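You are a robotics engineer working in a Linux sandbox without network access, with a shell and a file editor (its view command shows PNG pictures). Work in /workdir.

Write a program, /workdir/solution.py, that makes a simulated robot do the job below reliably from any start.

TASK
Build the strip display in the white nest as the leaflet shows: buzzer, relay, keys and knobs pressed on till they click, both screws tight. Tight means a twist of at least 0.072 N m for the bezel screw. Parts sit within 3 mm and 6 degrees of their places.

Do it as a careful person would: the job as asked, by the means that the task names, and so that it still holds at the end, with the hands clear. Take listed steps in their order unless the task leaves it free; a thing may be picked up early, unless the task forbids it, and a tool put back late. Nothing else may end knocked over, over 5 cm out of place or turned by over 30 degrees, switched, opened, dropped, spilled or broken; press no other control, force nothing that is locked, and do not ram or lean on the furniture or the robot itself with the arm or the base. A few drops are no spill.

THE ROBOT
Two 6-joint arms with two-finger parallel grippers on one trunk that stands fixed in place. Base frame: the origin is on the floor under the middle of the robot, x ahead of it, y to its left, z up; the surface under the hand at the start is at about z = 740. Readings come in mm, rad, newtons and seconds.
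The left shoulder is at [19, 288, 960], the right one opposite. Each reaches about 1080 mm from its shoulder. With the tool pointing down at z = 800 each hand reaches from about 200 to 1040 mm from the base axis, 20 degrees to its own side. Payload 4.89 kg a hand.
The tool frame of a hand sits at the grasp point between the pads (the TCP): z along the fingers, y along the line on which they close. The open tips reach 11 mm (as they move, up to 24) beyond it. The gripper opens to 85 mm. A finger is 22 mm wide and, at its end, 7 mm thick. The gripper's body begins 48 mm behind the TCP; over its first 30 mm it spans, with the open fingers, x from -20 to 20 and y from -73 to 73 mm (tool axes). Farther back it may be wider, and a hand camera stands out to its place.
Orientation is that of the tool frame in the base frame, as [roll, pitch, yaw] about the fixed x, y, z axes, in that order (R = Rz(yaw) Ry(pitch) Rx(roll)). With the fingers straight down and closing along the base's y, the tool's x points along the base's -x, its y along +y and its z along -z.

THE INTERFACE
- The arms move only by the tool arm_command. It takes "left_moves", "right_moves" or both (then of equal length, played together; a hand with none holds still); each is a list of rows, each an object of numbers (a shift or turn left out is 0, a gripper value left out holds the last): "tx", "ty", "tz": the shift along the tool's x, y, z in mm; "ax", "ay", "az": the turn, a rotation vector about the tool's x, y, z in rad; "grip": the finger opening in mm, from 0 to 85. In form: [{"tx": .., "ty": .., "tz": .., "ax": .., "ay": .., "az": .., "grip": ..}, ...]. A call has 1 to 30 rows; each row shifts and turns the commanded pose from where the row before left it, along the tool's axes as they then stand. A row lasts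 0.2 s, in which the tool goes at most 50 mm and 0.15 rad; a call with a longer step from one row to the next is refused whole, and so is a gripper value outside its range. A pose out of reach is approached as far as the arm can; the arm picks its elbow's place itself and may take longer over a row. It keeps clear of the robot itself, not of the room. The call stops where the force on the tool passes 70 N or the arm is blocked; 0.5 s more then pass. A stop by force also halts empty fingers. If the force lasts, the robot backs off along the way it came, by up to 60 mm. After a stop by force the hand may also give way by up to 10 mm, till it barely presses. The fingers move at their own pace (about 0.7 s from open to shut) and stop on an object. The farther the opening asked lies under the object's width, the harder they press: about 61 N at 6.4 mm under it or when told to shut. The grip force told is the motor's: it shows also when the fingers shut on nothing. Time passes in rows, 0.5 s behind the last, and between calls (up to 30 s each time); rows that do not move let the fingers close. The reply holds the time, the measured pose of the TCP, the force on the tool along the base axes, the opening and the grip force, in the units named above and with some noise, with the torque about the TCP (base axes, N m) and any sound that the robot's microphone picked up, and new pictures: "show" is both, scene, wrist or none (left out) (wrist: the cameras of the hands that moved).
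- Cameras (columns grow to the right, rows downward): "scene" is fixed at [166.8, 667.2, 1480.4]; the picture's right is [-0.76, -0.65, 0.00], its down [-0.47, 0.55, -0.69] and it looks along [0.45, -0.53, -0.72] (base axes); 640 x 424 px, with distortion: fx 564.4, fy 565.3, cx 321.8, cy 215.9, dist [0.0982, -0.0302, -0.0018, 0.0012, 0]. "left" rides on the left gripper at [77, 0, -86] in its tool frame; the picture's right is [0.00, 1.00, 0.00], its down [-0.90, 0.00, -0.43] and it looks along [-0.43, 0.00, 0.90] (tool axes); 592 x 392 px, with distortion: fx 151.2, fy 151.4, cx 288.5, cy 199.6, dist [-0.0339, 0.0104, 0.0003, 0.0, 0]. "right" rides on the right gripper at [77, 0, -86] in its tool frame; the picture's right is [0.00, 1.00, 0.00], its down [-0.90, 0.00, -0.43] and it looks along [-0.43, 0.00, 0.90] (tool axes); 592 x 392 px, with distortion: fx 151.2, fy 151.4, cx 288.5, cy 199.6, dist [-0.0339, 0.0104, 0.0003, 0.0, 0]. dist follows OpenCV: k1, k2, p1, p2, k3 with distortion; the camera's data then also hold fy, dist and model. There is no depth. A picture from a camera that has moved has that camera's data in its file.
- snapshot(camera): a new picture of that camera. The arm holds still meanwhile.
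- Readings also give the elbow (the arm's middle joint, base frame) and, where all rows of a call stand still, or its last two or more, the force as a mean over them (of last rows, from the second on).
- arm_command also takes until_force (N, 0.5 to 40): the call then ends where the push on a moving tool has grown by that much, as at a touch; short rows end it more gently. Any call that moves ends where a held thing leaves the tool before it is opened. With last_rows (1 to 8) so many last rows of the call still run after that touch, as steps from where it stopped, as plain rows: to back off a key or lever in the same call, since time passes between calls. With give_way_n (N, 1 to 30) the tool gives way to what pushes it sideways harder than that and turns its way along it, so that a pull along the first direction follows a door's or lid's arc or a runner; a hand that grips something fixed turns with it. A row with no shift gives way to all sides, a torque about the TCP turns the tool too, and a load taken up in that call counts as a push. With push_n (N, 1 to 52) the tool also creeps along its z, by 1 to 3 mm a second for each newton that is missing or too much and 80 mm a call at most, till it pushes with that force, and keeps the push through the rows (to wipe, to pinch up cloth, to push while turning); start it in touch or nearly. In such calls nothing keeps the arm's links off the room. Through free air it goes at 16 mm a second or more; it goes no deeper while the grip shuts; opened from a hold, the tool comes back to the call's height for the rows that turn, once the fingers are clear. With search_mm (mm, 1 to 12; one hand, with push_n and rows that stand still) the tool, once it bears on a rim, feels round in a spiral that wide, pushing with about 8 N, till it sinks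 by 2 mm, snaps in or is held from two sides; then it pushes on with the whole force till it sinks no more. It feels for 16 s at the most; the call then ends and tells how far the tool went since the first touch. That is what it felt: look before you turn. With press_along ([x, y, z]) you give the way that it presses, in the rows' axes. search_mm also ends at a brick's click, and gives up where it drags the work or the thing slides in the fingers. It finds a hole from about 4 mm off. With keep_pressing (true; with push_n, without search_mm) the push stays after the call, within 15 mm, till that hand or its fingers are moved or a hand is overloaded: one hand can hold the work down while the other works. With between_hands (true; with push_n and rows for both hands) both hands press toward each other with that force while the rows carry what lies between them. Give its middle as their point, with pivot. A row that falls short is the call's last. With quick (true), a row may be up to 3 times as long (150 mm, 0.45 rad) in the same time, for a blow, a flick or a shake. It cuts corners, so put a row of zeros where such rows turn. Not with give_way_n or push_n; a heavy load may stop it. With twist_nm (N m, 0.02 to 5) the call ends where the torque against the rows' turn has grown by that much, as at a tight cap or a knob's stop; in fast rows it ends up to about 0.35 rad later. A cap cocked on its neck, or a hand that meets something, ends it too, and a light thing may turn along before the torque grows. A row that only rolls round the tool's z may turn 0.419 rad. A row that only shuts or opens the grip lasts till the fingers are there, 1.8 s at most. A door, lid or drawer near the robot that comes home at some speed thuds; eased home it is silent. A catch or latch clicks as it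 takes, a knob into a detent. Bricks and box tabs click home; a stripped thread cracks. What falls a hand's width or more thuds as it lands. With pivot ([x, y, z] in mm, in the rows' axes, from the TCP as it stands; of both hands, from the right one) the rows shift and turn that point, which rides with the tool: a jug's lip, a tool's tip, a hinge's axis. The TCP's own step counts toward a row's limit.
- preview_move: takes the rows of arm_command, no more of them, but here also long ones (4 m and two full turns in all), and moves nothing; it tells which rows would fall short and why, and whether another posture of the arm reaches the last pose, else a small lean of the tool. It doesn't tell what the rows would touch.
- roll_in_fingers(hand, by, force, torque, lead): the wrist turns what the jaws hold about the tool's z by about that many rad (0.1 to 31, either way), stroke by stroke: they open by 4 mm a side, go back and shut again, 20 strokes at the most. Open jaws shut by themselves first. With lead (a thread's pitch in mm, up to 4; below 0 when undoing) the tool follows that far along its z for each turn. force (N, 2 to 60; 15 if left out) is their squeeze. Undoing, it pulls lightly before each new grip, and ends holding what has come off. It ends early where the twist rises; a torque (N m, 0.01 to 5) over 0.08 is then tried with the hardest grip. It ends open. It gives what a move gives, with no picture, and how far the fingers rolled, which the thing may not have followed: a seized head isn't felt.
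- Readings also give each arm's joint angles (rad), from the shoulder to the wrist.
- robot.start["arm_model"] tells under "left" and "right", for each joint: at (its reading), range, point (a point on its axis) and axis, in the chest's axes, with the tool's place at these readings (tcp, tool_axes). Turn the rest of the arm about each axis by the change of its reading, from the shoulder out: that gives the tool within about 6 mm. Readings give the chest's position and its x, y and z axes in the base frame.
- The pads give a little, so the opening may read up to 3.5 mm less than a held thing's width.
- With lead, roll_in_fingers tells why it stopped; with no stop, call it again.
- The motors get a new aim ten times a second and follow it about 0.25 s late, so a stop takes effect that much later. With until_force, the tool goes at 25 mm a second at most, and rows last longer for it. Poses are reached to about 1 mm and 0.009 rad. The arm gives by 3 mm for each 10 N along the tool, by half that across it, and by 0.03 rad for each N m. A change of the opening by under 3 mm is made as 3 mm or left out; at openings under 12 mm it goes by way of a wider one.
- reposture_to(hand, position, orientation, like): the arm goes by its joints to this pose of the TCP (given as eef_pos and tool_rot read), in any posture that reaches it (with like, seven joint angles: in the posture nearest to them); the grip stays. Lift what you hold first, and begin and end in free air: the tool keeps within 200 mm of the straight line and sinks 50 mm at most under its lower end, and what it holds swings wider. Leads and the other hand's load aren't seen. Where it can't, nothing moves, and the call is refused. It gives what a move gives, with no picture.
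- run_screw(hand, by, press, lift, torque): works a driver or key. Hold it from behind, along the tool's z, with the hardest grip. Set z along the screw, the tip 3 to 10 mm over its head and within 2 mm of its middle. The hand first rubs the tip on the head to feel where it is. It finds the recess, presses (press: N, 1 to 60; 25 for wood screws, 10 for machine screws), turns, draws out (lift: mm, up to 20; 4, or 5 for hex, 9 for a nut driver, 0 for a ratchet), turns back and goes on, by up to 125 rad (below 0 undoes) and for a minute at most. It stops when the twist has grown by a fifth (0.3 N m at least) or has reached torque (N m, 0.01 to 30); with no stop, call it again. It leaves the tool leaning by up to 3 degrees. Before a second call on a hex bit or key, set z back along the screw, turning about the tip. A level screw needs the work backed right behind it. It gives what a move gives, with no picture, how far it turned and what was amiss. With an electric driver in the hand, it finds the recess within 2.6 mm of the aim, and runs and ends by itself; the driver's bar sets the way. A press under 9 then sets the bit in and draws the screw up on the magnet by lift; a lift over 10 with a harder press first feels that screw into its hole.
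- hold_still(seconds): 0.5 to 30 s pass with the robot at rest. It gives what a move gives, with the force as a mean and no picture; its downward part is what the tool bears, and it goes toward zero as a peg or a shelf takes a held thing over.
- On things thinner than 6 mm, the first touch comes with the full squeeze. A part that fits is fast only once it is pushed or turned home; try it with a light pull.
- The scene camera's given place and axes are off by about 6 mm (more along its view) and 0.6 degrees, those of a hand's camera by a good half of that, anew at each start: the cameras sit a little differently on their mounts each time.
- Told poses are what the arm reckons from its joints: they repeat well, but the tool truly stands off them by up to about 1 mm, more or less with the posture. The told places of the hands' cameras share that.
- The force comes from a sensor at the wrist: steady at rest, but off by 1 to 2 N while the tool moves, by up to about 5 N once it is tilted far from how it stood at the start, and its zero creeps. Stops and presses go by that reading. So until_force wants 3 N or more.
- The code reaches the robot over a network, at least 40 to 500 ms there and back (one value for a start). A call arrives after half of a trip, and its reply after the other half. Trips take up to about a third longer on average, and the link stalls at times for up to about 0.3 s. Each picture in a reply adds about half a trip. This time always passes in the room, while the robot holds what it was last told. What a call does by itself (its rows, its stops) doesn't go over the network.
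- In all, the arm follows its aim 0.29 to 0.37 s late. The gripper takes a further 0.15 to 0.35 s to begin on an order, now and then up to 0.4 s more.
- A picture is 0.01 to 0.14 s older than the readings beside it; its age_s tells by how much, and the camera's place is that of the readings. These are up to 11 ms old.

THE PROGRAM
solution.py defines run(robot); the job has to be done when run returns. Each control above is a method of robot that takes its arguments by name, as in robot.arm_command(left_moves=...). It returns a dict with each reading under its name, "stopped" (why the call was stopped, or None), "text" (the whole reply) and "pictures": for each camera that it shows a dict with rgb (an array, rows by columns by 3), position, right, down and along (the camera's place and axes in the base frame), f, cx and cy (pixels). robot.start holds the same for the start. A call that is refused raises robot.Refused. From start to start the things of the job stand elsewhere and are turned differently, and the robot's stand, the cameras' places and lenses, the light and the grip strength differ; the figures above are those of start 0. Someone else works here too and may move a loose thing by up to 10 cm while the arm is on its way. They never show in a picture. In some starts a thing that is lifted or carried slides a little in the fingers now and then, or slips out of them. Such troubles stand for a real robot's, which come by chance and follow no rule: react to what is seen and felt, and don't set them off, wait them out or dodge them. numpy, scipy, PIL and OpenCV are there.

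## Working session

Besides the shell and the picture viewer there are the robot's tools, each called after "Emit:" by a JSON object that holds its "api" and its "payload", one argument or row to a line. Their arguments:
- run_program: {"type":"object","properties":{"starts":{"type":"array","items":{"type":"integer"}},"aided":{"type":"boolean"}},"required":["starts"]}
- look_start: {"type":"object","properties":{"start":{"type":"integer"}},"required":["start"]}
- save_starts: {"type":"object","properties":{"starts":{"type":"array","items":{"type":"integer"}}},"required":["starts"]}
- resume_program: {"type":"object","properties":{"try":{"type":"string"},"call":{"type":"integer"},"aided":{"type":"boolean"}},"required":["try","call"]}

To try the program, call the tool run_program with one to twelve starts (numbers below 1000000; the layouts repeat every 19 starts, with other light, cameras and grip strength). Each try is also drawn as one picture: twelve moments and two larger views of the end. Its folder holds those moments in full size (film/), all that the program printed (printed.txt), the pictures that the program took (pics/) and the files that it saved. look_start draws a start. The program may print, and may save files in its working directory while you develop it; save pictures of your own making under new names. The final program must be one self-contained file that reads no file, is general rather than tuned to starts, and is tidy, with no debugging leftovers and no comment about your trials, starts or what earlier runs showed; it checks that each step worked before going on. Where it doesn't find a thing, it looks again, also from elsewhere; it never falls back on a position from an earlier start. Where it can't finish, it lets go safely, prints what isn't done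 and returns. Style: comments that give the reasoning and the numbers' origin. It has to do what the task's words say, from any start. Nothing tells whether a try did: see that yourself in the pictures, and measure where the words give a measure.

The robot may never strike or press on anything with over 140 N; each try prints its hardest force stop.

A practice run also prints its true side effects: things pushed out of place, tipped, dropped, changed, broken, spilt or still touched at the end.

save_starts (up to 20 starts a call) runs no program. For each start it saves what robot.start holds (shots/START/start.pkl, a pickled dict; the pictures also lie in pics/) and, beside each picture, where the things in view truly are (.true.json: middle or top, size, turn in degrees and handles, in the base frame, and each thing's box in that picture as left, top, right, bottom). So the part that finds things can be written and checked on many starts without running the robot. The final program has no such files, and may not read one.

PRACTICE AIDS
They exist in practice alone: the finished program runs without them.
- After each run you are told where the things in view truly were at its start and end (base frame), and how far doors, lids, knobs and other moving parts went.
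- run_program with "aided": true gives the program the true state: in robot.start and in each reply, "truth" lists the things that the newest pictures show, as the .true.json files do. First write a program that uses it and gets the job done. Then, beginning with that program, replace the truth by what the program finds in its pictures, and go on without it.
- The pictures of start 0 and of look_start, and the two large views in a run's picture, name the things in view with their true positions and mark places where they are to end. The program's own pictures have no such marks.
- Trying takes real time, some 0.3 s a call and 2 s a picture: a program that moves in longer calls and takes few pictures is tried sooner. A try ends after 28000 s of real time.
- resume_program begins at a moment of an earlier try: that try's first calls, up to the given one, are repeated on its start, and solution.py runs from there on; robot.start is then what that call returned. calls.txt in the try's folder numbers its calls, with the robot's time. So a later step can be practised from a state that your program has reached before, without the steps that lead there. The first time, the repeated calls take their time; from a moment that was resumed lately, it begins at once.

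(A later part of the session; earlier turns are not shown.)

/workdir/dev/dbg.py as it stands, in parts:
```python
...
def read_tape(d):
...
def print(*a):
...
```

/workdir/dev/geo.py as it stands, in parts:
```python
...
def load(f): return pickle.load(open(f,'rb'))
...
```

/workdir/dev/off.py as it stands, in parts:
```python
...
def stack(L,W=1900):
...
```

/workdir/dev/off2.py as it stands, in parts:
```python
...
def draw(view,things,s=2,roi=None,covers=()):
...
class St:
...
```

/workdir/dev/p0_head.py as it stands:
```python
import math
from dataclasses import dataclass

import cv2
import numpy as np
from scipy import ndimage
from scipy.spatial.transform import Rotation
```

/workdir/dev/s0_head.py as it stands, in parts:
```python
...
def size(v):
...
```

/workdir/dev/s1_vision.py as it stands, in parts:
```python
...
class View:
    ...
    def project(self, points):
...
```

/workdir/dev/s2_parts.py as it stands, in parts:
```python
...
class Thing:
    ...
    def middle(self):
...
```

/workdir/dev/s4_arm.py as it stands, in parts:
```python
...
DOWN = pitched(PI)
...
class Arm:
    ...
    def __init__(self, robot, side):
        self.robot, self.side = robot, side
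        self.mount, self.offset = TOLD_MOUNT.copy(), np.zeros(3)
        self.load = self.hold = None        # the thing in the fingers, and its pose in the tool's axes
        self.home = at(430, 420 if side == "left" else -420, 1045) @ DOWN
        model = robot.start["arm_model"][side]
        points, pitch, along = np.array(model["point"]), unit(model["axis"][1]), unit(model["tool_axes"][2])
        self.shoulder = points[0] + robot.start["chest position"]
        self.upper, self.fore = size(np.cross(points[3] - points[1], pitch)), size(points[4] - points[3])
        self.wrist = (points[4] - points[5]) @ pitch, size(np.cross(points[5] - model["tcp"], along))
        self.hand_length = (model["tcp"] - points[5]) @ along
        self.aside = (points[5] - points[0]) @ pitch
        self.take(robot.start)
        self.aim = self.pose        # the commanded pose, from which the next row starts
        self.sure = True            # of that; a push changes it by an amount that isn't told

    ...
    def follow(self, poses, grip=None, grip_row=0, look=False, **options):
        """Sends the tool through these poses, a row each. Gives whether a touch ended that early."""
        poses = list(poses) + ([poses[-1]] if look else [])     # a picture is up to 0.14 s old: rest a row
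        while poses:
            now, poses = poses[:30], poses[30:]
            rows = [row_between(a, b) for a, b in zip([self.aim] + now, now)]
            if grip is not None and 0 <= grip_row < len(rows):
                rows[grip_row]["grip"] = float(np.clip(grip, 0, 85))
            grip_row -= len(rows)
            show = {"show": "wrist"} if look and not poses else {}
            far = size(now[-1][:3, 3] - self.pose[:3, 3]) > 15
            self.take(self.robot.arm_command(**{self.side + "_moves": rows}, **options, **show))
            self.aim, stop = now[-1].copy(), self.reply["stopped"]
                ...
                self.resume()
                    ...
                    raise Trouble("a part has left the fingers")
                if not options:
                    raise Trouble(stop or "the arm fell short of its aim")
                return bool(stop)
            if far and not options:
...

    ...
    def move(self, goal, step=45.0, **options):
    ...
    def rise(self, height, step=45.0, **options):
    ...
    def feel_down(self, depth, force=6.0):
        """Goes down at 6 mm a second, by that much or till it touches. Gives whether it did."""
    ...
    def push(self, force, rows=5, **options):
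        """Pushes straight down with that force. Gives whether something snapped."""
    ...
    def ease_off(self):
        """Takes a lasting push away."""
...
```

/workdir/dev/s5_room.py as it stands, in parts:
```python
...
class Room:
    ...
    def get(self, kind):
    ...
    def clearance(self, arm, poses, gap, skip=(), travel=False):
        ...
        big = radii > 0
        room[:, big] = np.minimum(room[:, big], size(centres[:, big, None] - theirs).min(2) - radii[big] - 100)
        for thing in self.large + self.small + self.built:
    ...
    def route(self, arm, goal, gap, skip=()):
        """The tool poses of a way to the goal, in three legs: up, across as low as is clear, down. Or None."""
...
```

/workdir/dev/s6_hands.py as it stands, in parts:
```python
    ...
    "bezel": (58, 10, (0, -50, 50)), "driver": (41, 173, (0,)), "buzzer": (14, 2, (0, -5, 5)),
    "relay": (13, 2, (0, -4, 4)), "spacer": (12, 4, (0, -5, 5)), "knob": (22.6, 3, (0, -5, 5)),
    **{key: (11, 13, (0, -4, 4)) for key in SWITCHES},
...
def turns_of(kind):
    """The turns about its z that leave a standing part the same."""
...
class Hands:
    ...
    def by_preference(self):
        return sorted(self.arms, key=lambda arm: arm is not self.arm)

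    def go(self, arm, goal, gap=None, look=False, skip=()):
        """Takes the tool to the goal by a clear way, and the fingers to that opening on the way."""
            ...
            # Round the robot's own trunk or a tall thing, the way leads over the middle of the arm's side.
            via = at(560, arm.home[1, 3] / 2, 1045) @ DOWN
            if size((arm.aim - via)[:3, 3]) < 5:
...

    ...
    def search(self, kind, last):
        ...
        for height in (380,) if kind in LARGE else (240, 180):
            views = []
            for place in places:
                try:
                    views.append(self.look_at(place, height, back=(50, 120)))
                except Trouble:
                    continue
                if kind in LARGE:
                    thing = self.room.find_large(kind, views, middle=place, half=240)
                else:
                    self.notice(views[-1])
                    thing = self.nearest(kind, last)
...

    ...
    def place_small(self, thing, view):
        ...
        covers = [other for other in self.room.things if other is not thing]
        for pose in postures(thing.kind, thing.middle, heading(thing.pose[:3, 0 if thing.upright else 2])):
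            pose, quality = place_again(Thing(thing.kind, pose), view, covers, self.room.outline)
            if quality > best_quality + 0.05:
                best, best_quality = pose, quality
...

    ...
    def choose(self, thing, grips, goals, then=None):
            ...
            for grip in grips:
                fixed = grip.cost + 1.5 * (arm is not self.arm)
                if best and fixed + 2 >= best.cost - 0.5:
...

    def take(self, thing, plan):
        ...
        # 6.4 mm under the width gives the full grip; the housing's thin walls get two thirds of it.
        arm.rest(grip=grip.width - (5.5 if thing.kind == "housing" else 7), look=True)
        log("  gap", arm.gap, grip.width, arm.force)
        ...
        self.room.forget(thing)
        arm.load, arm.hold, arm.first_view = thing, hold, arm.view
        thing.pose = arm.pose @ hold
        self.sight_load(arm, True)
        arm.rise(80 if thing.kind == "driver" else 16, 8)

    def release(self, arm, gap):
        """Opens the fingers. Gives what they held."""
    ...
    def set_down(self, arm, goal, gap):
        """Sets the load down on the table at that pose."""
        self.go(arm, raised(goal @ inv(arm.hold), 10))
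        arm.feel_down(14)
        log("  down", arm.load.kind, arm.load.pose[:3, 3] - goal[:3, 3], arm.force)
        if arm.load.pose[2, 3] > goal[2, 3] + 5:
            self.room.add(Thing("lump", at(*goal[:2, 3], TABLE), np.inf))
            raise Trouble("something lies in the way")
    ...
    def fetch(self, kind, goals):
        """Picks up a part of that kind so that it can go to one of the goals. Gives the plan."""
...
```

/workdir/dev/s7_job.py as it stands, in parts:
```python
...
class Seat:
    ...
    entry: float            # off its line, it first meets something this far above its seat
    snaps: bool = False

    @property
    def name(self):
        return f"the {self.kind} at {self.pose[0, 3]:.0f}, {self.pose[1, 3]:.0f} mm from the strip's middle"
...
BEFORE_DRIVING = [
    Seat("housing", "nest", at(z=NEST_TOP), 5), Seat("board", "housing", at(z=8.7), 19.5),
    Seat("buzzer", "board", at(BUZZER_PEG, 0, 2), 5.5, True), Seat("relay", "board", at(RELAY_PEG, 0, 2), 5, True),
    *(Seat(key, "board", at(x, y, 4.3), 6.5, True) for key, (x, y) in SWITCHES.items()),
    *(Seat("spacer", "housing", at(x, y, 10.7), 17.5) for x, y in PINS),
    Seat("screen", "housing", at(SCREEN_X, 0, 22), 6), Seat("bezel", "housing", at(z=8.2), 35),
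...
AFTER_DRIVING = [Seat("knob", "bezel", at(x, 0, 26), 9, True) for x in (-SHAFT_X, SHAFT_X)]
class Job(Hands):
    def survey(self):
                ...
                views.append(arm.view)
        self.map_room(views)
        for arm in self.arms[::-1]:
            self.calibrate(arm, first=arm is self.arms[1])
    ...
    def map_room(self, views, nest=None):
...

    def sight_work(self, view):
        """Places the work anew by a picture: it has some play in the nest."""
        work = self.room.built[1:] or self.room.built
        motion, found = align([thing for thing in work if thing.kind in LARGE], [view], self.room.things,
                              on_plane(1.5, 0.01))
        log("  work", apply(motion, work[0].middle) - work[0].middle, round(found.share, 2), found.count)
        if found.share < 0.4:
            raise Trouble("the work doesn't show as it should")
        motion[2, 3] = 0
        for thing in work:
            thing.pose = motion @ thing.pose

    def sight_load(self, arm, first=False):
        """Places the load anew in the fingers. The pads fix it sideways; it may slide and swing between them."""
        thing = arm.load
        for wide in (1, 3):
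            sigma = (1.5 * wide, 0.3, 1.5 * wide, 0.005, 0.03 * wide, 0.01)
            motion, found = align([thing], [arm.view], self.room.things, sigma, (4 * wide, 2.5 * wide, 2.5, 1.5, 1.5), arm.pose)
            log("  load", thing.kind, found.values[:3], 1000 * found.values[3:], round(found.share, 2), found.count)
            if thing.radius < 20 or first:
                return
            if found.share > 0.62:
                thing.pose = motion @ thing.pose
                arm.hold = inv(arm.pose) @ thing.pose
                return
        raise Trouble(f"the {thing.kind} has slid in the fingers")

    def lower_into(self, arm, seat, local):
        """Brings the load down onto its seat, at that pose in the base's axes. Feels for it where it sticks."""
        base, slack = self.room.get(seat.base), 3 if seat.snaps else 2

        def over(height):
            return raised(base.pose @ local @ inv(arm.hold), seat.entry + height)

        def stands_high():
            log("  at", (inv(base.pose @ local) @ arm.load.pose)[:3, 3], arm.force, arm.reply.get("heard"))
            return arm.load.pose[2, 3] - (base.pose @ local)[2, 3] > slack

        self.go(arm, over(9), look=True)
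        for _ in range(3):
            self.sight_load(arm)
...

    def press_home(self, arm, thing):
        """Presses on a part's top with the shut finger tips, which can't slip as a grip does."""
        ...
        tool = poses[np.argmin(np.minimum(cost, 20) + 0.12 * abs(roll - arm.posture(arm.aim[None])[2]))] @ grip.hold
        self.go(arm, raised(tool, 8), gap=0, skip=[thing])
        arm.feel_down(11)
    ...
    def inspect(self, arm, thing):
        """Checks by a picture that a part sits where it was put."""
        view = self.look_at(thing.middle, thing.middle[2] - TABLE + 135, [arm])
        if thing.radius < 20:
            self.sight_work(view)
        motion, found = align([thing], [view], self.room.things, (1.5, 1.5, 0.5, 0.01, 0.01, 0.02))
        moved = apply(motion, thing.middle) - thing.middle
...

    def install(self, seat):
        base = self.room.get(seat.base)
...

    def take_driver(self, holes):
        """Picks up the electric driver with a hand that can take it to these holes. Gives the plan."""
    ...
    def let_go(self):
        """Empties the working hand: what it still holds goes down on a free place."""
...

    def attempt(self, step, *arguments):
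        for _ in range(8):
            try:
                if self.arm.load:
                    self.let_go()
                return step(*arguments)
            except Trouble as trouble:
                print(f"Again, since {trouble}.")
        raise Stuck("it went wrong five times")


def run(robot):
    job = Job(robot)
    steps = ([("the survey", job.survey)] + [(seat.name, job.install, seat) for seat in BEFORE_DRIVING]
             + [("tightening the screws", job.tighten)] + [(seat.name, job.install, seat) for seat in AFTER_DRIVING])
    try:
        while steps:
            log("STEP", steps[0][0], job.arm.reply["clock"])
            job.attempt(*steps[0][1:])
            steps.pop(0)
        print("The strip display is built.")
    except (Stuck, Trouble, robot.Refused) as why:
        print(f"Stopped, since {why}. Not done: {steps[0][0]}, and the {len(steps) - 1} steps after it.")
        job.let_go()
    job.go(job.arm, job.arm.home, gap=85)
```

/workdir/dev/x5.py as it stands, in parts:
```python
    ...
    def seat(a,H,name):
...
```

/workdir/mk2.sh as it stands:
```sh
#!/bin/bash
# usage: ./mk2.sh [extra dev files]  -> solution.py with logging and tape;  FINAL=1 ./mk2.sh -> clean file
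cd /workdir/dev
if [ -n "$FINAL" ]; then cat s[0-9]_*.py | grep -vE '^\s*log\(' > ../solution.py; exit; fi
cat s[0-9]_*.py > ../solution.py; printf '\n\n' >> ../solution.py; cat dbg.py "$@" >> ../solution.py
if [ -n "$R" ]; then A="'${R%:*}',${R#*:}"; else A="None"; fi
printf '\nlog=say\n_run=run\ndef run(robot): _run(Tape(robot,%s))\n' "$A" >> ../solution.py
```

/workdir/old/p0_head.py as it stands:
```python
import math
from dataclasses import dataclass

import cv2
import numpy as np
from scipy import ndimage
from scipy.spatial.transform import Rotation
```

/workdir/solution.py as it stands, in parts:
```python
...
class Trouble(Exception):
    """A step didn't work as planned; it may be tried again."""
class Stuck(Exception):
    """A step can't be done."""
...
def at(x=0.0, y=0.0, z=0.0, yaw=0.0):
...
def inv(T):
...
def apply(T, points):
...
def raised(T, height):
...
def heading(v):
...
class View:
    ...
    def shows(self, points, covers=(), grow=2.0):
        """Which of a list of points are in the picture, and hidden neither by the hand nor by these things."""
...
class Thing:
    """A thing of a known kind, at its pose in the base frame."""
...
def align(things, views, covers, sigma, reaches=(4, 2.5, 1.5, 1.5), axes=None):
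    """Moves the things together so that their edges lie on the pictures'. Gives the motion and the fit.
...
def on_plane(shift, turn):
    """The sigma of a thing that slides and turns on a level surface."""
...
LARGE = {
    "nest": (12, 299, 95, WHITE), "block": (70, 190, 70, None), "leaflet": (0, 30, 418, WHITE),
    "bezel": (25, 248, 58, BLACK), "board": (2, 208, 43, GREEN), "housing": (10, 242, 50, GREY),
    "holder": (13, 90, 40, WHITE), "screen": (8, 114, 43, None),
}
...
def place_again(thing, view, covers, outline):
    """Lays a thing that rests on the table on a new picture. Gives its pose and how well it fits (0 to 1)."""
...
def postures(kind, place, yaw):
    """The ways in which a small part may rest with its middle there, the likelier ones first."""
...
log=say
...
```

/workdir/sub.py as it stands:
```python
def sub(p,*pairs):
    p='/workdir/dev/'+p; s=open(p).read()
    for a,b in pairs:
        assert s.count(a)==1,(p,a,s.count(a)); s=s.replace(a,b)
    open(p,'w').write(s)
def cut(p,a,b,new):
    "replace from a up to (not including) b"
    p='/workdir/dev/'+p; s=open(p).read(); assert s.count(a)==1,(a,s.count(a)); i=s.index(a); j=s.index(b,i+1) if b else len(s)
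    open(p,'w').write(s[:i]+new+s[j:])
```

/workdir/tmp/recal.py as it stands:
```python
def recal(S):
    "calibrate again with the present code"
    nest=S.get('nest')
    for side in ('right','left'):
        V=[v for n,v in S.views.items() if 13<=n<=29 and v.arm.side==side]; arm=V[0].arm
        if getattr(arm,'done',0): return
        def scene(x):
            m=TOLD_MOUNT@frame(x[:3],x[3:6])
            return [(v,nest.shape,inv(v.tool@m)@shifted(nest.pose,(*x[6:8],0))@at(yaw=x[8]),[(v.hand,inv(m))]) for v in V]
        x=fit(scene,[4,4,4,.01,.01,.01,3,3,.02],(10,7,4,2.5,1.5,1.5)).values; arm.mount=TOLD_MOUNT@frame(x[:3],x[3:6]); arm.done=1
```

```bash
cd /workdir; python3 tc.py 027_start3 232 236 0 | cut -c1-140; python3 tc.py 027_start3 243 251 0| cut -c1-140; python3 tc.py 027_start3 266 270 0 | cut -c1-140
```

```text
232 597s r  1   [418.2, 45.4, 787.1] gap 68.0 0.1 F [1.0, -0.3, -0.2] 
233 600s r  8  {'until_force': 6} [418.6, 45.5, 769.6] gap 68.0 0.0 F [0.7, 0.2, 0.2] 
234 602s r  2 [51.0]  [418.6, 45.5, 769.8] gap 58.0 46.2 F [0.5, 0.5, 0.3] 
235 604s r  2   [418.6, 45.6, 785.9] gap 58.0 46.6 F [0.4, 0.1, -1.7] 
236 611s r  30   [583.7, -98.3, 835.2] gap 58.0 46.6 F [0.3, -0.1, -0.7] 
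243 629s r  7 [68.0]  [439.6, -100.7, 789.4] gap 68.4 0.0 F [0.6, -0.1, -0.9] 
244 630s r  1   [440.4, -100.2, 787.4] gap 68.4 0.0 F [0.2, -0.2, -0.1] 
245 633s r  8  {'until_force': 6} [440.3, -100.1, 769.0] gap 68.4 0.1 F [0.5, -0.3, -0.3] 
246 635s r  2 [51.0]  [440.3, -100.1, 769.4] gap 58.0 46.7 F [-0.6, 0.2, 0.0] 
247 637s r  2   [440.4, -100.2, 785.3] gap 58.0 46.8 F [0.3, 0.6, -1.5] 
248 644s r  30   [583.8, -99.3, 833.4] gap 58.0 46.4 F [0.5, -0.7, -0.7] 
249 645s r  2   [583.8, -99.3, 853.1] gap 58.0 46.7 F [0.9, 0.3, -1.5] 
250 652s r  26   [440.4, -100.5, 780.4] gap 58.0 46.8 F [0.2, 0.5, -1.2] 
251 655s r  12  {'until_force': 6.0} [440.7, -100.5, 769.4] gap 58.0 47.1 F [-0.5, 0.1, 1.2] 
266 696s r  1   [439.9, -99.6, 787.1] gap 68.4 0.1 F [0.8, -0.3, -0.2] 
267 699s r  8  {'until_force': 6} [439.3, -100.1, 769.6] gap 68.4 0.1 F [0.5, -0.3, -0.5] 
268 701s r  2 [51.0]  [439.3, -100.0, 769.8] gap 58.0 46.6 F [-0.5, 0.0, 0.3] 
269 702s r  2   [440.0, -99.8, 785.6] gap 58.0 47.1 F [0.2, 0.2, -0.7] 
270 710s r  30   [583.3, -99.6, 834.6] gap 58.0 46.8 F [0.7, 0.2, -1.0] 
```

```bash
cd /workdir; python3 tc.py 027_start3 113 117 250 | cut -c1-400;python3 tc.py 027_start3 140 141 0 | cut -c1-200; python3 tv.py 027_start3 4 240 190 340 290 -- 111 113 136 138
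```

```text
113 303s r  10   [595.9, -149.1, 817.1] gap 10.8 38.7 F [-0.1, 0.3, -0.3] 
114 304s r  1   [594.9, -148.2, 814.3] gap 10.8 39.2 F [0.1, 0.1, 0.1] 
115 306s r  12  {'until_force': 6} [595.4, -148.2, 809.1] gap 10.8 38.5 F [0.0, 0.2, 0.1] stopped in row 8 (right hand): the force on the tool changed by as much as was asked; the commanded pose now lies on the row's line, as far along as the tool got
116 309s r  5  {'push_n': 10, 'search_mm': 3} [596.0, -148.0, 803.0] gap 10.8 38.6 F [0.0, 0.0, 1.5] the right tool went since the first touch: [0.6, 0.0, -5.9] | heard: snap | stopped in row 5 (right hand): it sank and bears again, or is held from two sides; the commanded pose is now the measured one
117 310s r  1 [21.0]  [596.0, -148.0, 803.0] gap 20.4 0.0 F [0.1, 0.0, 0.1] 
140 373s r  12  {'until_force': 6} [568.8, -152.1, 804.9] gap 10.8 38.9 F [0.5, 0.4, 0.8] 
141 374s r  5  {'push_n': 22} [568.5, -152.2, 803.7] gap 10.8 39.3 F [-4.8, -1.8, 21.3] 
```

View /workdir/tmp/o.png

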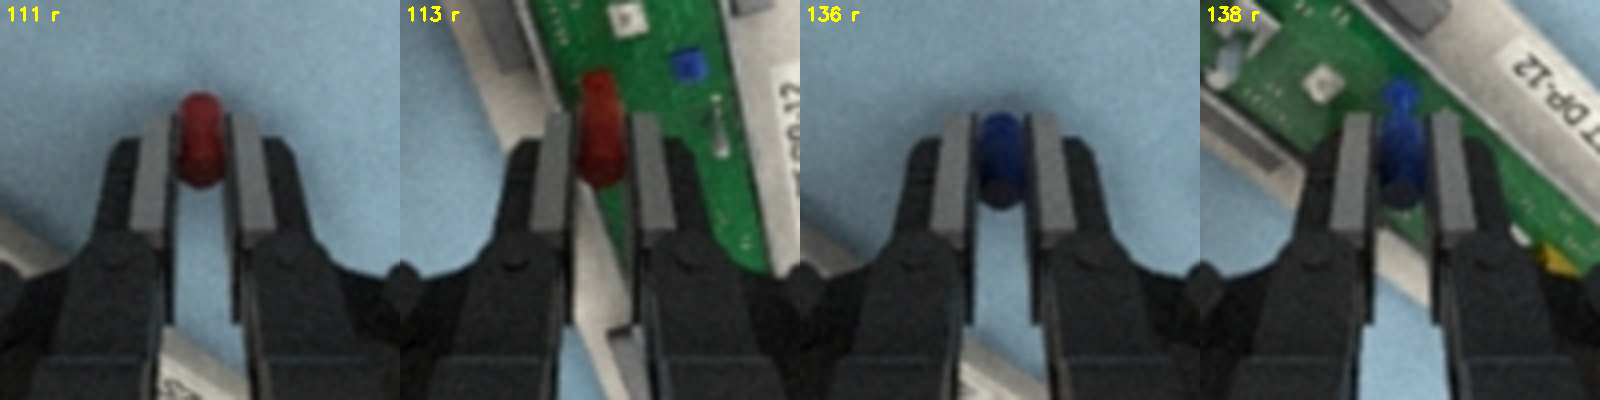

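```bash
cd /workdir; python3 - <<'E'
exec(open('/workdir/dev/off.py').read())
import re
for d in sorted(glob.glob('/workdir/runs/*/tape.pkl')):
    run=d.split('/')[-2]
    try: T=read_tape(run)
    except Exception as e: print(run,e); continue
    out=[];held=0;t0=None;n_c=0
    for n,(name,k,r) in enumerate(T):
        if isinstance(r,str) or n==0 or 'left_finger_gap' not in r: continue
        if r.get('stopped') and 'left the tool' in r['stopped']:
            s='left' if 'left_moves' in k else 'right'
            out.append((n,round(r['clock']),T[n-1][2].get(s+'_finger_gap'),T[n-1][2].get(s+'_gripper_force'),r['stopped'][:22],len(k.get(s+'_moves',[]))))
    last=[r['clock'] for _,_,r in T if not isinstance(r,str) and 'clock' in r][-1]
    if last>120: print(run,round(last),out)
E
```

```text
012_start0 465 [(39, 111, 16.1, 50.5, 'stopped in row 25 (lef', 26)]
014_start0 205 []
015_start0 641 []
016_start0 694 []
017_start0 128 [(47, 128, 53.3, 9.8, 'stopped in row 1 (left', 10)]
018_start0 262 []
019_start0 456 []
022_start0 671 []
025_start0 322 [(37, 128, 50.8, 35.7, 'stopped in row 8 (left', 13), (47, 152, 50.8, 35.8, 'stopped in row 14 (lef', 27), (104, 317, 16.1, 60.0, 'stopped in row 20 (lef', 30)]
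025_start13 284 []
025_start3 367 []
025_start6 288 []
026_start1 209 []
026_start13 375 []
026_start3 341 [(50, 156, 16.0, 41.8, 'stopped in row 5 (left', 13)]
026_start6 304 []
027_start1 599 []
027_start13 215 []
027_start3 758 []
027_start6 276 []
```

```bash
cd /workdir; tail -12 runs/027_start1/log.txt | sed -e 's/  */ /g' | cut -c1-260; python3 - <<'E'
exec(open('/workdir/dev/off2.py').read())
T=read_tape('027_start1'); n=max(k for k,e in enumerate(T) if not isinstance(e[2],str) and e[2]['pictures'])
print(n)
s=St('027_start1',n)
th=[t for t in s.small if size(t.middle[:2]-(480,111))<40]; print([(t.kind,t.middle) for t in th])
uv=s.view.project(th[0].middle).astype(int)
roi=(uv[0]-70,uv[1]-50,uv[0]+70,uv[1]+50)
cv2.imwrite('tmp/o.png',stack([draw(s.view,th+s.built[:2],5,roi),draw(s.view,[],1.27)]))
E
```

```text
#214 at [0.46 0.06 1.8 ] [-0.4 -0.3 1. ] None
#214 at [0.46 0.06 1.8 ] [-0.4 -0.3 1. ] None
#215 pushed True [0.39 0.13 0.71] [-4.8 2.9 21.6]
#218 work [-0.07 0.12 -0. ] 0.93 385
#218 inspect white key [-0.07 -0.05 -0.12] [-9.25 -0.04 0. ] 0.79 39
#218 see [('spacer', 478.0, 113.0, 12, 8), ('screw', 362.0, 100.0, 18, 5), ('knob', 419.0, 55.0, 21, 22), ('screw', 464.0, -122.0, 19, 5)]
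#218 STEP the spacer at -70, -15 mm from the strip's middle 590.1
#219 see [('spacer', 480.0, 111.0, 11, 11), ('spacer', 456.0, 219.0, 12, 5), ('knob', 421.0, 50.0, 22, 23), ('screw', 363.0, 100.0, 17, 6)]
#219 find spacer (([471.62, 106.68, 746. ]), ([ 0.88, 0.47, -0. ])) 0.61
#219 plan spacer None
#219 plan spacer None
#219 Stopped, since the spacer can't be gripped where it is. Not done: the spacer at -70, -15 mm from the strip's middle, and the 10 steps after it.
219
[('spacer', array([475.92, 110.73, 745.5 ]))]
```

View /workdir/tmp/o.png

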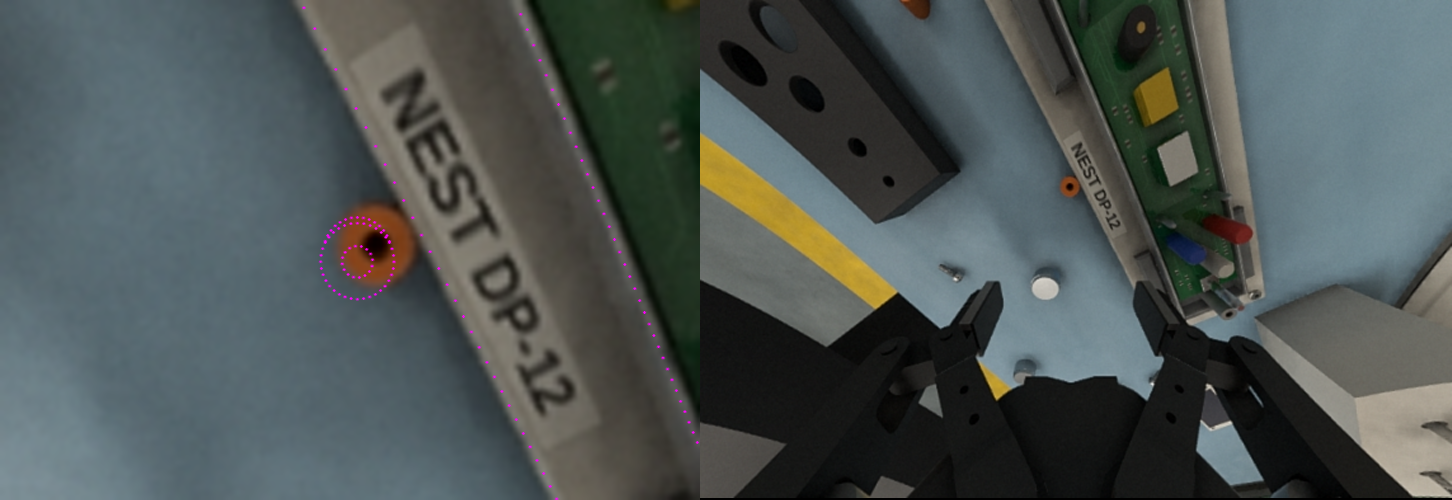

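```bash
cd /workdir
python3 - <<'E'
from sub import *
sub('s4_arm.py',
("        self.home = at(430, 420 if side == \"left\" else -420, 1045) @ DOWN\n",
 "        self.sign = 1 if side == \"left\" else -1\n        self.home = at(330, 700 * self.sign, 1100) @ DOWN       # well out of the other arm's way\n        self.mishaps = 0                    # moves that ended short, in the present step\n"),
("""                if not options:
                    raise Trouble(stop or""","""                if not options:
                    self.mishaps += 1
                    raise Trouble(stop or"""))
sub('s5_room.py',("- radii[big] - 100)","- radii[big] - 160)"))
sub('s6_hands.py',
("arm.home[1, 3] / 2, 1045)","210 * arm.sign, 1045)"),
("key=lambda arm: arm is not self.arm)","key=lambda arm: (arm.mishaps, arm is not self.arm))"),
("fixed = grip.cost + 1.5 * (arm is not self.arm)","fixed = grip.cost + 1.5 * (arm is not self.arm) + 3 * arm.mishaps"),
("""        for pose in postures(thing.kind, thing.middle, heading(thing.pose[:3, 0 if thing.upright else 2])):
            pose, quality = place_again(Thing(thing.kind, pose), view, covers, self.room.outline)
""","""        poses = postures(thing.kind, thing.middle, heading(thing.pose[:3, 0 if thing.upright else 2]))
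        # A patch that was partly hidden is off by some mm.
        for pose in (shifted(pose, (x, y, 0)) for pose in poses for x, y in ((0, 0), (4, 0), (-4, 0), (0, 4), (0, -4))):
            pose, quality = place_again(Thing(thing.kind, pose), view, covers, self.room.outline)
"""),
("""        arm.load, arm.hold, arm.first_view = thing, hold, arm.view
        thing.pose = arm.pose @ hold
        self.sight_load(arm, True)
""","""        arm.load, arm.hold, thing.pose = thing, hold, arm.pose @ hold
"""),
("""if thing.kind == "housing" else 7), look=True)""","""if thing.kind == "housing" else 7))"""),
("""        self.go(arm, raised(goal @ inv(arm.hold), 10))
        arm.feel_down(14)
""","""        self.go(arm, raised(goal @ inv(arm.hold), 14))
        arm.feel_down(18)
"""),
("""        if arm.load.pose[2, 3] > goal[2, 3] + 5:
""","""        if arm.load.pose[2, 3] > goal[2, 3] + 8:        # up to that, the load has merely slid down in the fingers
"""),
('"spacer": (12, 4, (0, -5, 5))','"spacer": (12, 4, (0, -5, 5, -7, 7))'),
)
cut('s7_job.py',"        views = []\n        for arm in self.arms:       # the tallest","        self.map_room(views)\n","""        views = []
        for arm in self.arms:       # the tallest thing, the leaflet, ends 265 mm above the table
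            arm.move(at(*arm.aim[:2, 3], max(arm.aim[2, 3], 1045)) @ DOWN, grip=85)
            arm.move(arm.home)
        for arm in self.arms:
            for x, y in ((700, 400), (700, 130), (430, 130), (430, 420)):
                arm.move(at(x, arm.sign * y, 1045) @ DOWN, look=True)
                views.append(arm.view)
            arm.move(arm.home)
""")
cut('s7_job.py',"    def sight_work(self, view):","    def press_home","""    def sight_work(self, view):
        \"\"\"Places the work anew by a picture: it has some play in the nest. Gives whether enough of it shows.\"\"\"
        work = self.room.built[1:] or self.room.built
        motion, found = align([thing for thing in work if thing.kind in LARGE], [view], self.room.things,
                              on_plane(1.5, 0.01))
        log("  work", apply(motion, work[0].middle) - work[0].middle, round(found.share, 2), found.count)
        if found.share < 0.4 or found.count < 60:
            return False
        motion[2, 3] = 0
        for thing in work:
            thing.pose = motion @ thing.pose
        return True

    def sight_load(self, arm):
        \"\"\"Places a large load anew in the fingers. The pads fix it sideways; it may slide and swing between them.\"\"\"
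        thing = arm.load
        for wide in (1, 3):
            sigma = (1.5 * wide, 0.3, 1.5 * wide, 0.005, 0.03 * wide, 0.01)
            motion, found = align([thing], [arm.view], self.room.things, sigma, (4 * wide, 2.5 * wide, 2.5, 1.5, 1.5), arm.pose)
            log("  load", thing.kind, found.values[:3], 1000 * found.values[3:], round(found.share, 2), found.count)
            if found.share > 0.7:
                thing.pose = motion @ thing.pose
                arm.hold = inv(arm.pose) @ thing.pose
                return
        raise Trouble(f"the {thing.kind} has slid in the fingers")

    def lower_into(self, arm, seat, local):
        \"\"\"Brings the load down onto its seat, at that pose in the base's axes. Feels for it where it sticks.

        Gives whether it has snapped on already.\"\"\"
        base, large = self.room.get(seat.base), arm.load.radius > 20

        def over(height):
            return raised(base.pose @ local @ inv(arm.hold), seat.entry + height)

        def stands_high():
            return arm.load.pose[2, 3] - (base.pose @ local)[2, 3] > (3 if seat.snaps else 2)

        if large:
            # A large part hides the work, so that is looked at from beside it.
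            side = base.pose[:3, 1] * np.sign((arm.load.middle - base.middle) @ base.pose[:3, 1])
            for shift in (80 * side, -80 * side):
                if self.room.route(arm, shifted(over(13), shift), arm.gap):
                    self.go(arm, shifted(over(13), shift), look=True)
                    self.sight_work(arm.view)
                    self.sight_load(arm)
                    break
        for _ in range(2):
            self.go(arm, over(13), look=True)
            if large:
                self.sight_load(arm)
            if not self.sight_work(arm.view) and not large:
                raise Trouble("the work doesn't show as it should")
            arm.move(over(7), 4)
            arm.feel_down(seat.entry + 8.5, 8 if large else 6)
            log("  at", (inv(base.pose @ local) @ arm.load.pose)[:3, 3], arm.force)
            snapped = False
            if stands_high() and large:
                arm.push(10)
                log("  at", (inv(base.pose @ local) @ arm.load.pose)[:3, 3], arm.force)
            if stands_high():
                snapped = arm.push(10, search_mm=3)
                log("  searched", (inv(base.pose @ local) @ arm.load.pose)[:3, 3], arm.force, arm.reply["stopped"])
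            arm.ease_off()
            if snapped or not stands_high():
                return snapped
            arm.rise(over(13)[2, 3] - arm.aim[2, 3], 8)
        raise Trouble(f"the {seat.kind} doesn't go onto its seat")

""")
cut('s7_job.py',"    def install(self, seat):","    def take_driver","""    def put_on(self, seat):
        base = self.room.get(seat.base)
        plan = self.fetch(seat.kind, [base.pose @ seat.pose @ turn for turn in turns_of(seat.kind)])
        arm, local = plan.arm, inv(base.pose) @ plan.goal
        seat.clicked = self.lower_into(arm, seat, local)
        seat.part = self.release(arm, plan.grip.gap)
        seat.part.pose = base.pose @ local @ at(z=-5 * (seat.kind == "screw"))
        self.room.built.append(seat.part)

    def install(self, seat):
        \"\"\"Puts a part on and checks it. Called again after a trouble, it goes on from where it was.\"\"\"
        if seat.part is None:
            self.put_on(seat)
        if seat.snaps and not seat.clicked:
            seat.clicked = self.press_home(self.arm, seat.part)
        self.inspect(self.arm, seat.part)
        if seat.snaps and not seat.clicked:
            raise Stuck(f"the {seat.kind} doesn't click")

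""")
sub('s7_job.py',("    snaps: bool = False\n","    snaps: bool = False\n    part: Thing = None      # once it is put on\n    clicked: bool = False\n"),
("""        if thing.radius < 20:
            self.sight_work(view)
""","""        if thing.radius < 20:
            self.sight_work(view)
"""),
)
cut('s7_job.py',"    def attempt(self",None,'''    def attempt(self, step, *arguments):
        for arm in self.arms:
            arm.mishaps = 0
        for _ in range(8):
            try:
                if self.arm.load:
                    self.let_go()
                return step(*arguments)
            except Trouble as trouble:
                print(f"Again, since {trouble}.")
        raise Stuck("it went wrong eight times")


def run(robot):
    job = Job(robot)
    steps = ([("the survey", job.survey)] + [(seat.name, job.install, seat) for seat in BEFORE_DRIVING]
             + [("tightening the screws", job.tighten)] + [(seat.name, job.install, seat) for seat in AFTER_DRIVING])
    try:
        while steps:
            log("STEP", steps[0][0], job.arm.reply["clock"])
            job.attempt(*steps[0][1:])
            steps.pop(0)
        print("The strip display is built.")
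    except (Stuck, robot.Refused) as why:
        print(f"Stopped, since {why}. Not done: {steps[0][0]}, and the {len(steps) - 1} steps after it.")
    try:
        job.attempt(lambda: job.go(job.arm, job.arm.home, gap=85))
    except (Stuck, robot.Refused) as why:
        print(f"The hand isn't clear, since {why}.")
''')
E
./mk2.sh; python3 -c "import ast;ast.parse(open('solution.py').read())"; grep -n "arm.home\|self.arm = " dev/s*.py
```

```text
dev/s6_hands.py:80:        self.arm = self.arms[0]
dev/s6_hands.py:89:            self.go(self.arm, self.arm.home)
dev/s6_hands.py:90:            self.arm = arm
dev/s7_job.py:39:            arm.move(arm.home)
dev/s7_job.py:44:            arm.move(arm.home)
dev/s7_job.py:324:        job.attempt(lambda: job.go(job.arm, job.arm.home, gap=85))
```

```bash
cd /workdir; python3 - <<'E'
from sub import *
sub('s7_job.py',("self.go(arm, raised(tool, 8), gap=0, skip=[thing])","self.go(arm, raised(tool, 8), gap=0)"))
E
./mk2.sh
```

```text
(no output)
```

Emit:
{"api": "run_program", "payload": {
  "starts": [1,3,6,13]
}}

```text
start 1: the program ran to its end; ended at 756 s after 271 calls; force stops 0; side effects: none; picture: runs/028_start1/film.png
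truly, at the start (base frame, mm): rear housing middle [796.0, 333.0, 755.0], turned -161.0 degrees; circuit board middle [546.0, 419.0, 757.0], turned -83.0 degrees; orange spacer middle [627.0, 247.0, 745.0], turned -172.0 degrees; orange spacer middle [458.0, 225.0, 745.0], turned -101.0 degrees; orange spacer middle [338.0, 369.0, 745.0], turned 95.0 degrees; orange spacer middle [480.0, 111.0, 745.0], turned -110.0 degrees; screen module middle [504.0, -218.0, 744.0], turned 100.0 degrees; front bezel middle [392.0, 279.0, 752.0], turned -90.0 degrees; round buzzer middle [411.0, -6.0, 745.0], turned 0.0 degrees; yellow relay middle [615.0, 34.0, 745.0], turned 133.0 degrees; red key cap middle [332.0, 445.0, 745.0], turned 73.0 degrees; blue key cap middle [416.0, -305.0, 745.0], turned 16.0 degrees; white key cap middle [454.0, 312.0, 745.0], turned -114.0 degrees; bezel screw middle [361.0, 101.0, 743.0], turned 179.0 degrees; bezel screw middle [464.0, -122.0, 743.0], turned -26.0 degrees; silver knob middle [343.0, -32.0, 747.0], turned -14.0 degrees
truly, at the end (base frame, mm): rear housing middle [535.0, 106.0, 767.0], turned -90.0 degrees; circuit board middle [536.0, 99.0, 778.0], turned -90.0 degrees; orange spacer middle [520.0, 67.0, 768.0], turned 128.0 degrees; orange spacer middle [550.0, 170.0, 768.0], turned -102.0 degrees; orange spacer middle [338.0, 369.0, 745.0], turned 95.0 degrees; orange spacer middle [521.0, 169.0, 768.0], turned -111.0 degrees; screen module middle [504.0, -218.0, 744.0], turned 100.0 degrees; front bezel middle [392.0, 279.0, 752.0], turned -90.0 degrees; round buzzer middle [536.0, 151.0, 768.0], turned 15.0 degrees; yellow relay middle [536.0, 126.0, 768.0], turned 89.0 degrees; red key cap middle [548.0, 49.0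, 779.0], turned -135.0 degrees; blue key cap middle [524.0, 49.0, 777.0], turned 156.0 degrees; white key cap middle [536.0, 32.0, 779.0], turned 29.0 degrees; bezel screw middle [361.0, 101.0, 743.0], turned 179.0 degrees; bezel screw middle [464.0, -122.0, 743.0], turned -26.0 degrees; silver knob middle [343.0, -32.0, 747.0], turned -14.0 degrees
#242 Again, since the arm fell short of its aim.
#246 Again, since the arm fell short of its aim.
#250 Again, since the arm fell short of its aim.
#254 Again, since the arm fell short of its aim.
#258 Again, since the arm fell short of its aim.
#262 Again, since the arm fell short of its aim.
#266 Again, since the arm fell short of its aim.
#270 Again, since the arm fell short of its aim.
#270 Stopped, since it went wrong eight times. Not done: the spacer at 32, 15 mm from the strip's middle, and the 7 steps after it.

start 3: the program ran to its end; ended at 1165 s after 398 calls; force stops 0; side effects: none; picture: runs/028_start3/film.png
truly, at the start (base frame, mm): rear housing middle [751.0, 226.0, 755.0], turned -169.0 degrees; circuit board middle [571.0, 199.0, 757.0], turned -97.0 degrees; orange spacer middle [491.0, 29.0, 745.0], turned 100.0 degrees; orange spacer middle [399.0, -167.0, 745.0], turned -153.0 degrees; orange spacer middle [409.0, -220.0, 745.0], turned -27.0 degrees; orange spacer middle [570.0, -284.0, 745.0], turned 54.0 degrees; screen module middle [481.0, -504.0, 744.0], turned -11.0 degrees; front bezel middle [419.0, 46.0, 752.0], turned 83.0 degrees; round buzzer middle [650.0, 149.0, 745.0], turned -162.0 degrees; yellow relay middle [502.0, -167.0, 745.0], turned -115.0 degrees; red key cap middle [397.0, -396.0, 745.0], turned -8.0 degrees; blue key cap middle [698.0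, -47.0, 745.0], turned 83.0 degrees; white key cap middle [467.0, -277.0, 745.0], turned 128.0 degrees; bezel screw middle [516.0, -282.0, 743.0], turned -114.0 degrees; bezel screw middle [492.0, -216.0, 743.0], turned 98.0 degrees; silver knob middle [670.0, 36.0, 747.0], turned -110.0 degrees
truly, at the end (base frame, mm): rear housing middle [585.0, -93.0, 767.0], turned -90.0 degrees; circuit board middle [585.0, -100.0, 778.0], turned -90.0 degrees; orange spacer middle [570.0, -30.0, 768.0], turned 101.0 degrees; orange spacer middle [600.0, -30.0, 768.0], turned -154.0 degrees; orange spacer middle [600.0, -132.0, 768.0], turned -26.0 degrees; orange spacer middle [570.0, -132.0, 768.0], turned 69.0 degrees; screen module middle [585.0, -81.0, 778.0], turned -90.0 degrees; front bezel middle [585.0, -100.0, 773.0], turned -90.0 degrees; round buzzer middle [585.0, -48.0, 768.0], turned -177.0 degrees; yellow relay middle [585.0, -73.0, 768.0], turned -91.0 degrees; red key cap middle [597.0, -150.0, 777.0], turned -121.0 degrees; white key cap middle [585.0, -167.0, 777.0], turned -105.0 degrees; bezel screw middle [585.0, 13.0, 784.0], turned 47.0 degrees; silver knob middle [586.0, -8.0, 793.0], turned -110.0 degrees; silver knob middle [585.0, -192.0, 793.0], turned -135.0 degrees
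#267 Again, since the screw isn't where it was.
#269 Again, since the screw isn't where it was.
#294 Again, since the screw isn't where it was.
#362 Again, since the knob isn't where it was.
#397 The strip display is built.

start 6: the program ran to its end; ended at 295 s after 118 calls; force stops 0; side effects: display key red is still touched; picture: runs/028_start6/film.png
truly, at the start (base frame, mm): rear housing middle [594.0, 161.0, 755.0], turned -92.0 degrees; circuit board middle [492.0, 186.0, 757.0], turned -106.0 degrees; orange spacer middle [408.0, -5.0, 745.0], turned -1.0 degrees; orange spacer middle [397.0, -154.0, 745.0], turned -140.0 degrees; orange spacer middle [546.0, -269.0, 745.0], turned 98.0 degrees; orange spacer middle [593.0, -85.0, 745.0], turned -80.0 degrees; screen module middle [483.0, -409.0, 744.0], turned 3.0 degrees; front bezel middle [343.0, 198.0, 752.0], turned 101.0 degrees; round buzzer middle [382.0, -227.0, 745.0], turned 59.0 degrees; yellow relay middle [578.0, -188.0, 745.0], turned -19.0 degrees; red key cap middle [629.0, -265.0, 745.0], turned -5.0 degrees; blue key cap middle [631.0, -202.0, 745.0], turned 177.0 degrees; white key cap middle [359.0, -49.0, 745.0], turned -106.0 degrees; bezel screw middle [561.0, -44.0, 743.0], turned 166.0 degrees; bezel screw middle [344.0, -187.0, 743.0], turned 142.0 degrees; silver knob middle [296.0, -45.0, 747.0], turned 64.0 degrees
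truly, at the end (base frame, mm): rear housing middle [485.0, -94.0, 767.0], turned -90.0 degrees; circuit board middle [486.0, -100.0, 778.0], turned -90.0 degrees; orange spacer middle [408.0, -5.0, 745.0], turned -1.0 degrees; orange spacer middle [546.0, -269.0, 745.0], turned 98.0 degrees; orange spacer middle [593.0, -85.0, 745.0], turned -80.0 degrees; screen module middle [483.0, -409.0, 744.0], turned 3.0 degrees; front bezel middle [343.0, 198.0, 752.0], turned 101.0 degrees; round buzzer middle [486.0, -48.0, 768.0], turned 74.0 degrees; yellow relay middle [486.0, -73.0, 768.0], turned -90.0 degrees; red key cap middle [472.0, -262.0, 785.0], turned -41.0 degrees; blue key cap middle [631.0, -202.0, 745.0], turned 177.0 degrees; bezel screw middle [561.0, -44.0, 743.0], turned 166.0 degrees; bezel screw middle [344.0, -187.0, 743.0], turned 142.0 degrees; silver knob middle [296.0, -45.0, 747.0], turned 64.0 degrees; screw block middle [350.0, -360.0, 746.0], turned -90.0 degrees; way bar (green end pushed in: it drives in; red: o middle [638.0, -372.0, 848.0], slid to 5.0 (shut -5.0, open 5.0)
truly, parts that move: way bar (green end pushed in: it drives in; red: o slides from -5 (shut) to 5 (open) mm: 5 at the start, 5 to 5 on the way, 5 at the end
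#103 Again, since the arm fell short of its aim.
#104 Again, since the arm fell short of its aim.
#105 Again, since the arm fell short of its aim.
#106 Again, since the arm fell short of its aim.
#107 Again, since the arm fell short of its aim.
#108 Again, since the arm fell short of its aim.
#109 Again, since the arm fell short of its aim.
#110 Again, since the arm fell short of its aim.
#110 Stopped, since it went wrong eight times. Not done: the red key at 50, 12 mm from the strip's middle, and the 13 steps after it.
#111 Again, since the arm fell short of its aim.
#112 Again, since the arm fell short of its aim.
#113 Again, since the arm fell short of its aim.
#114 Again, since the arm fell short of its aim.
#115 Again, since the arm fell short of its aim.
#116 Again, since the arm fell short of its aim.
#117 Again, since the arm fell short of its aim.
#118 Again, since the arm fell short of its aim.
#118 The hand isn't clear, since it went wrong eight times.

start 13: the program ran to its end; ended at 267 s after 85 calls; force stops 0; side effects: none; picture: runs/028_start13/film.png
truly, at the start (base frame, mm): rear housing middle [542.0, 277.0, 755.0], turned -67.0 degrees; circuit board middle [429.0, 357.0, 757.0], turned -88.0 degrees; orange spacer middle [586.0, 21.0, 745.0], turned 29.0 degrees; orange spacer middle [537.0, -106.0, 745.0], turned 68.0 degrees; orange spacer middle [244.0, 382.0, 745.0], turned 121.0 degrees; orange spacer middle [327.0, -58.0, 745.0], turned -69.0 degrees; screen module middle [311.0, -358.0, 744.0], turned -15.0 degrees; front bezel middle [304.0, 313.0, 752.0], turned -93.0 degrees; round buzzer middle [244.0, 228.0, 745.0], turned 18.0 degrees; yellow relay middle [247.0, 48.0, 745.0], turned 104.0 degrees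; red key cap middle [375.0, -255.0, 745.0], turned -29.0 degrees; blue key cap middle [498.0, -15.0, 745.0], turned 140.0 degrees; white key cap middle [349.0, 120.0, 745.0], turned 148.0 degrees; bezel screw middle [280.0, -32.0, 743.0], turned -160.0 degrees; bezel screw middle [241.0, -276.0, 743.0], turned -67.0 degrees; silver knob middle [549.0, -38.0, 747.0], turned 138.0 degrees
truly, at the end (base frame, mm): rear housing middle [435.0, 6.0, 767.0], turned -90.0 degrees; circuit board middle [434.0, 1.0, 778.0], turned -90.0 degrees; orange spacer middle [586.0, 21.0, 745.0], turned 29.0 degrees; orange spacer middle [537.0, -106.0, 745.0], turned 68.0 degrees; orange spacer middle [327.0, -58.0, 745.0], turned -69.0 degrees; screen module middle [311.0, -358.0, 744.0], turned -15.0 degrees; front bezel middle [304.0, 313.0, 752.0], turned -93.0 degrees; round buzzer middle [434.0, 53.0, 768.0], turned -82.0 degrees; yellow relay middle [247.0, 48.0, 745.0], turned 104.0 degrees; red key cap middle [375.0, -255.0, 745.0], turned -29.0 degrees; blue key cap middle [498.0, -15.0, 745.0], turned 140.0 degrees; white key cap middle [349.0, 120.0, 745.0], turned 148.0 degrees; bezel screw middle [280.0, -32.0, 743.0], turned -160.0 degrees; bezel screw middle [241.0, -276.0, 743.0], turned -67.0 degrees; silver knob middle [549.0, -38.0, 747.0], turned 138.0 degrees; silver knob middle [505.0, 35.0, 747.0], turned -123.0 degrees
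#61 Again, since the arm fell short of its aim.
#84 Stopped, since the relay can't be gripped where it is. Not done: the relay at -28, 0 mm from the strip's middle, and the 14 steps
```

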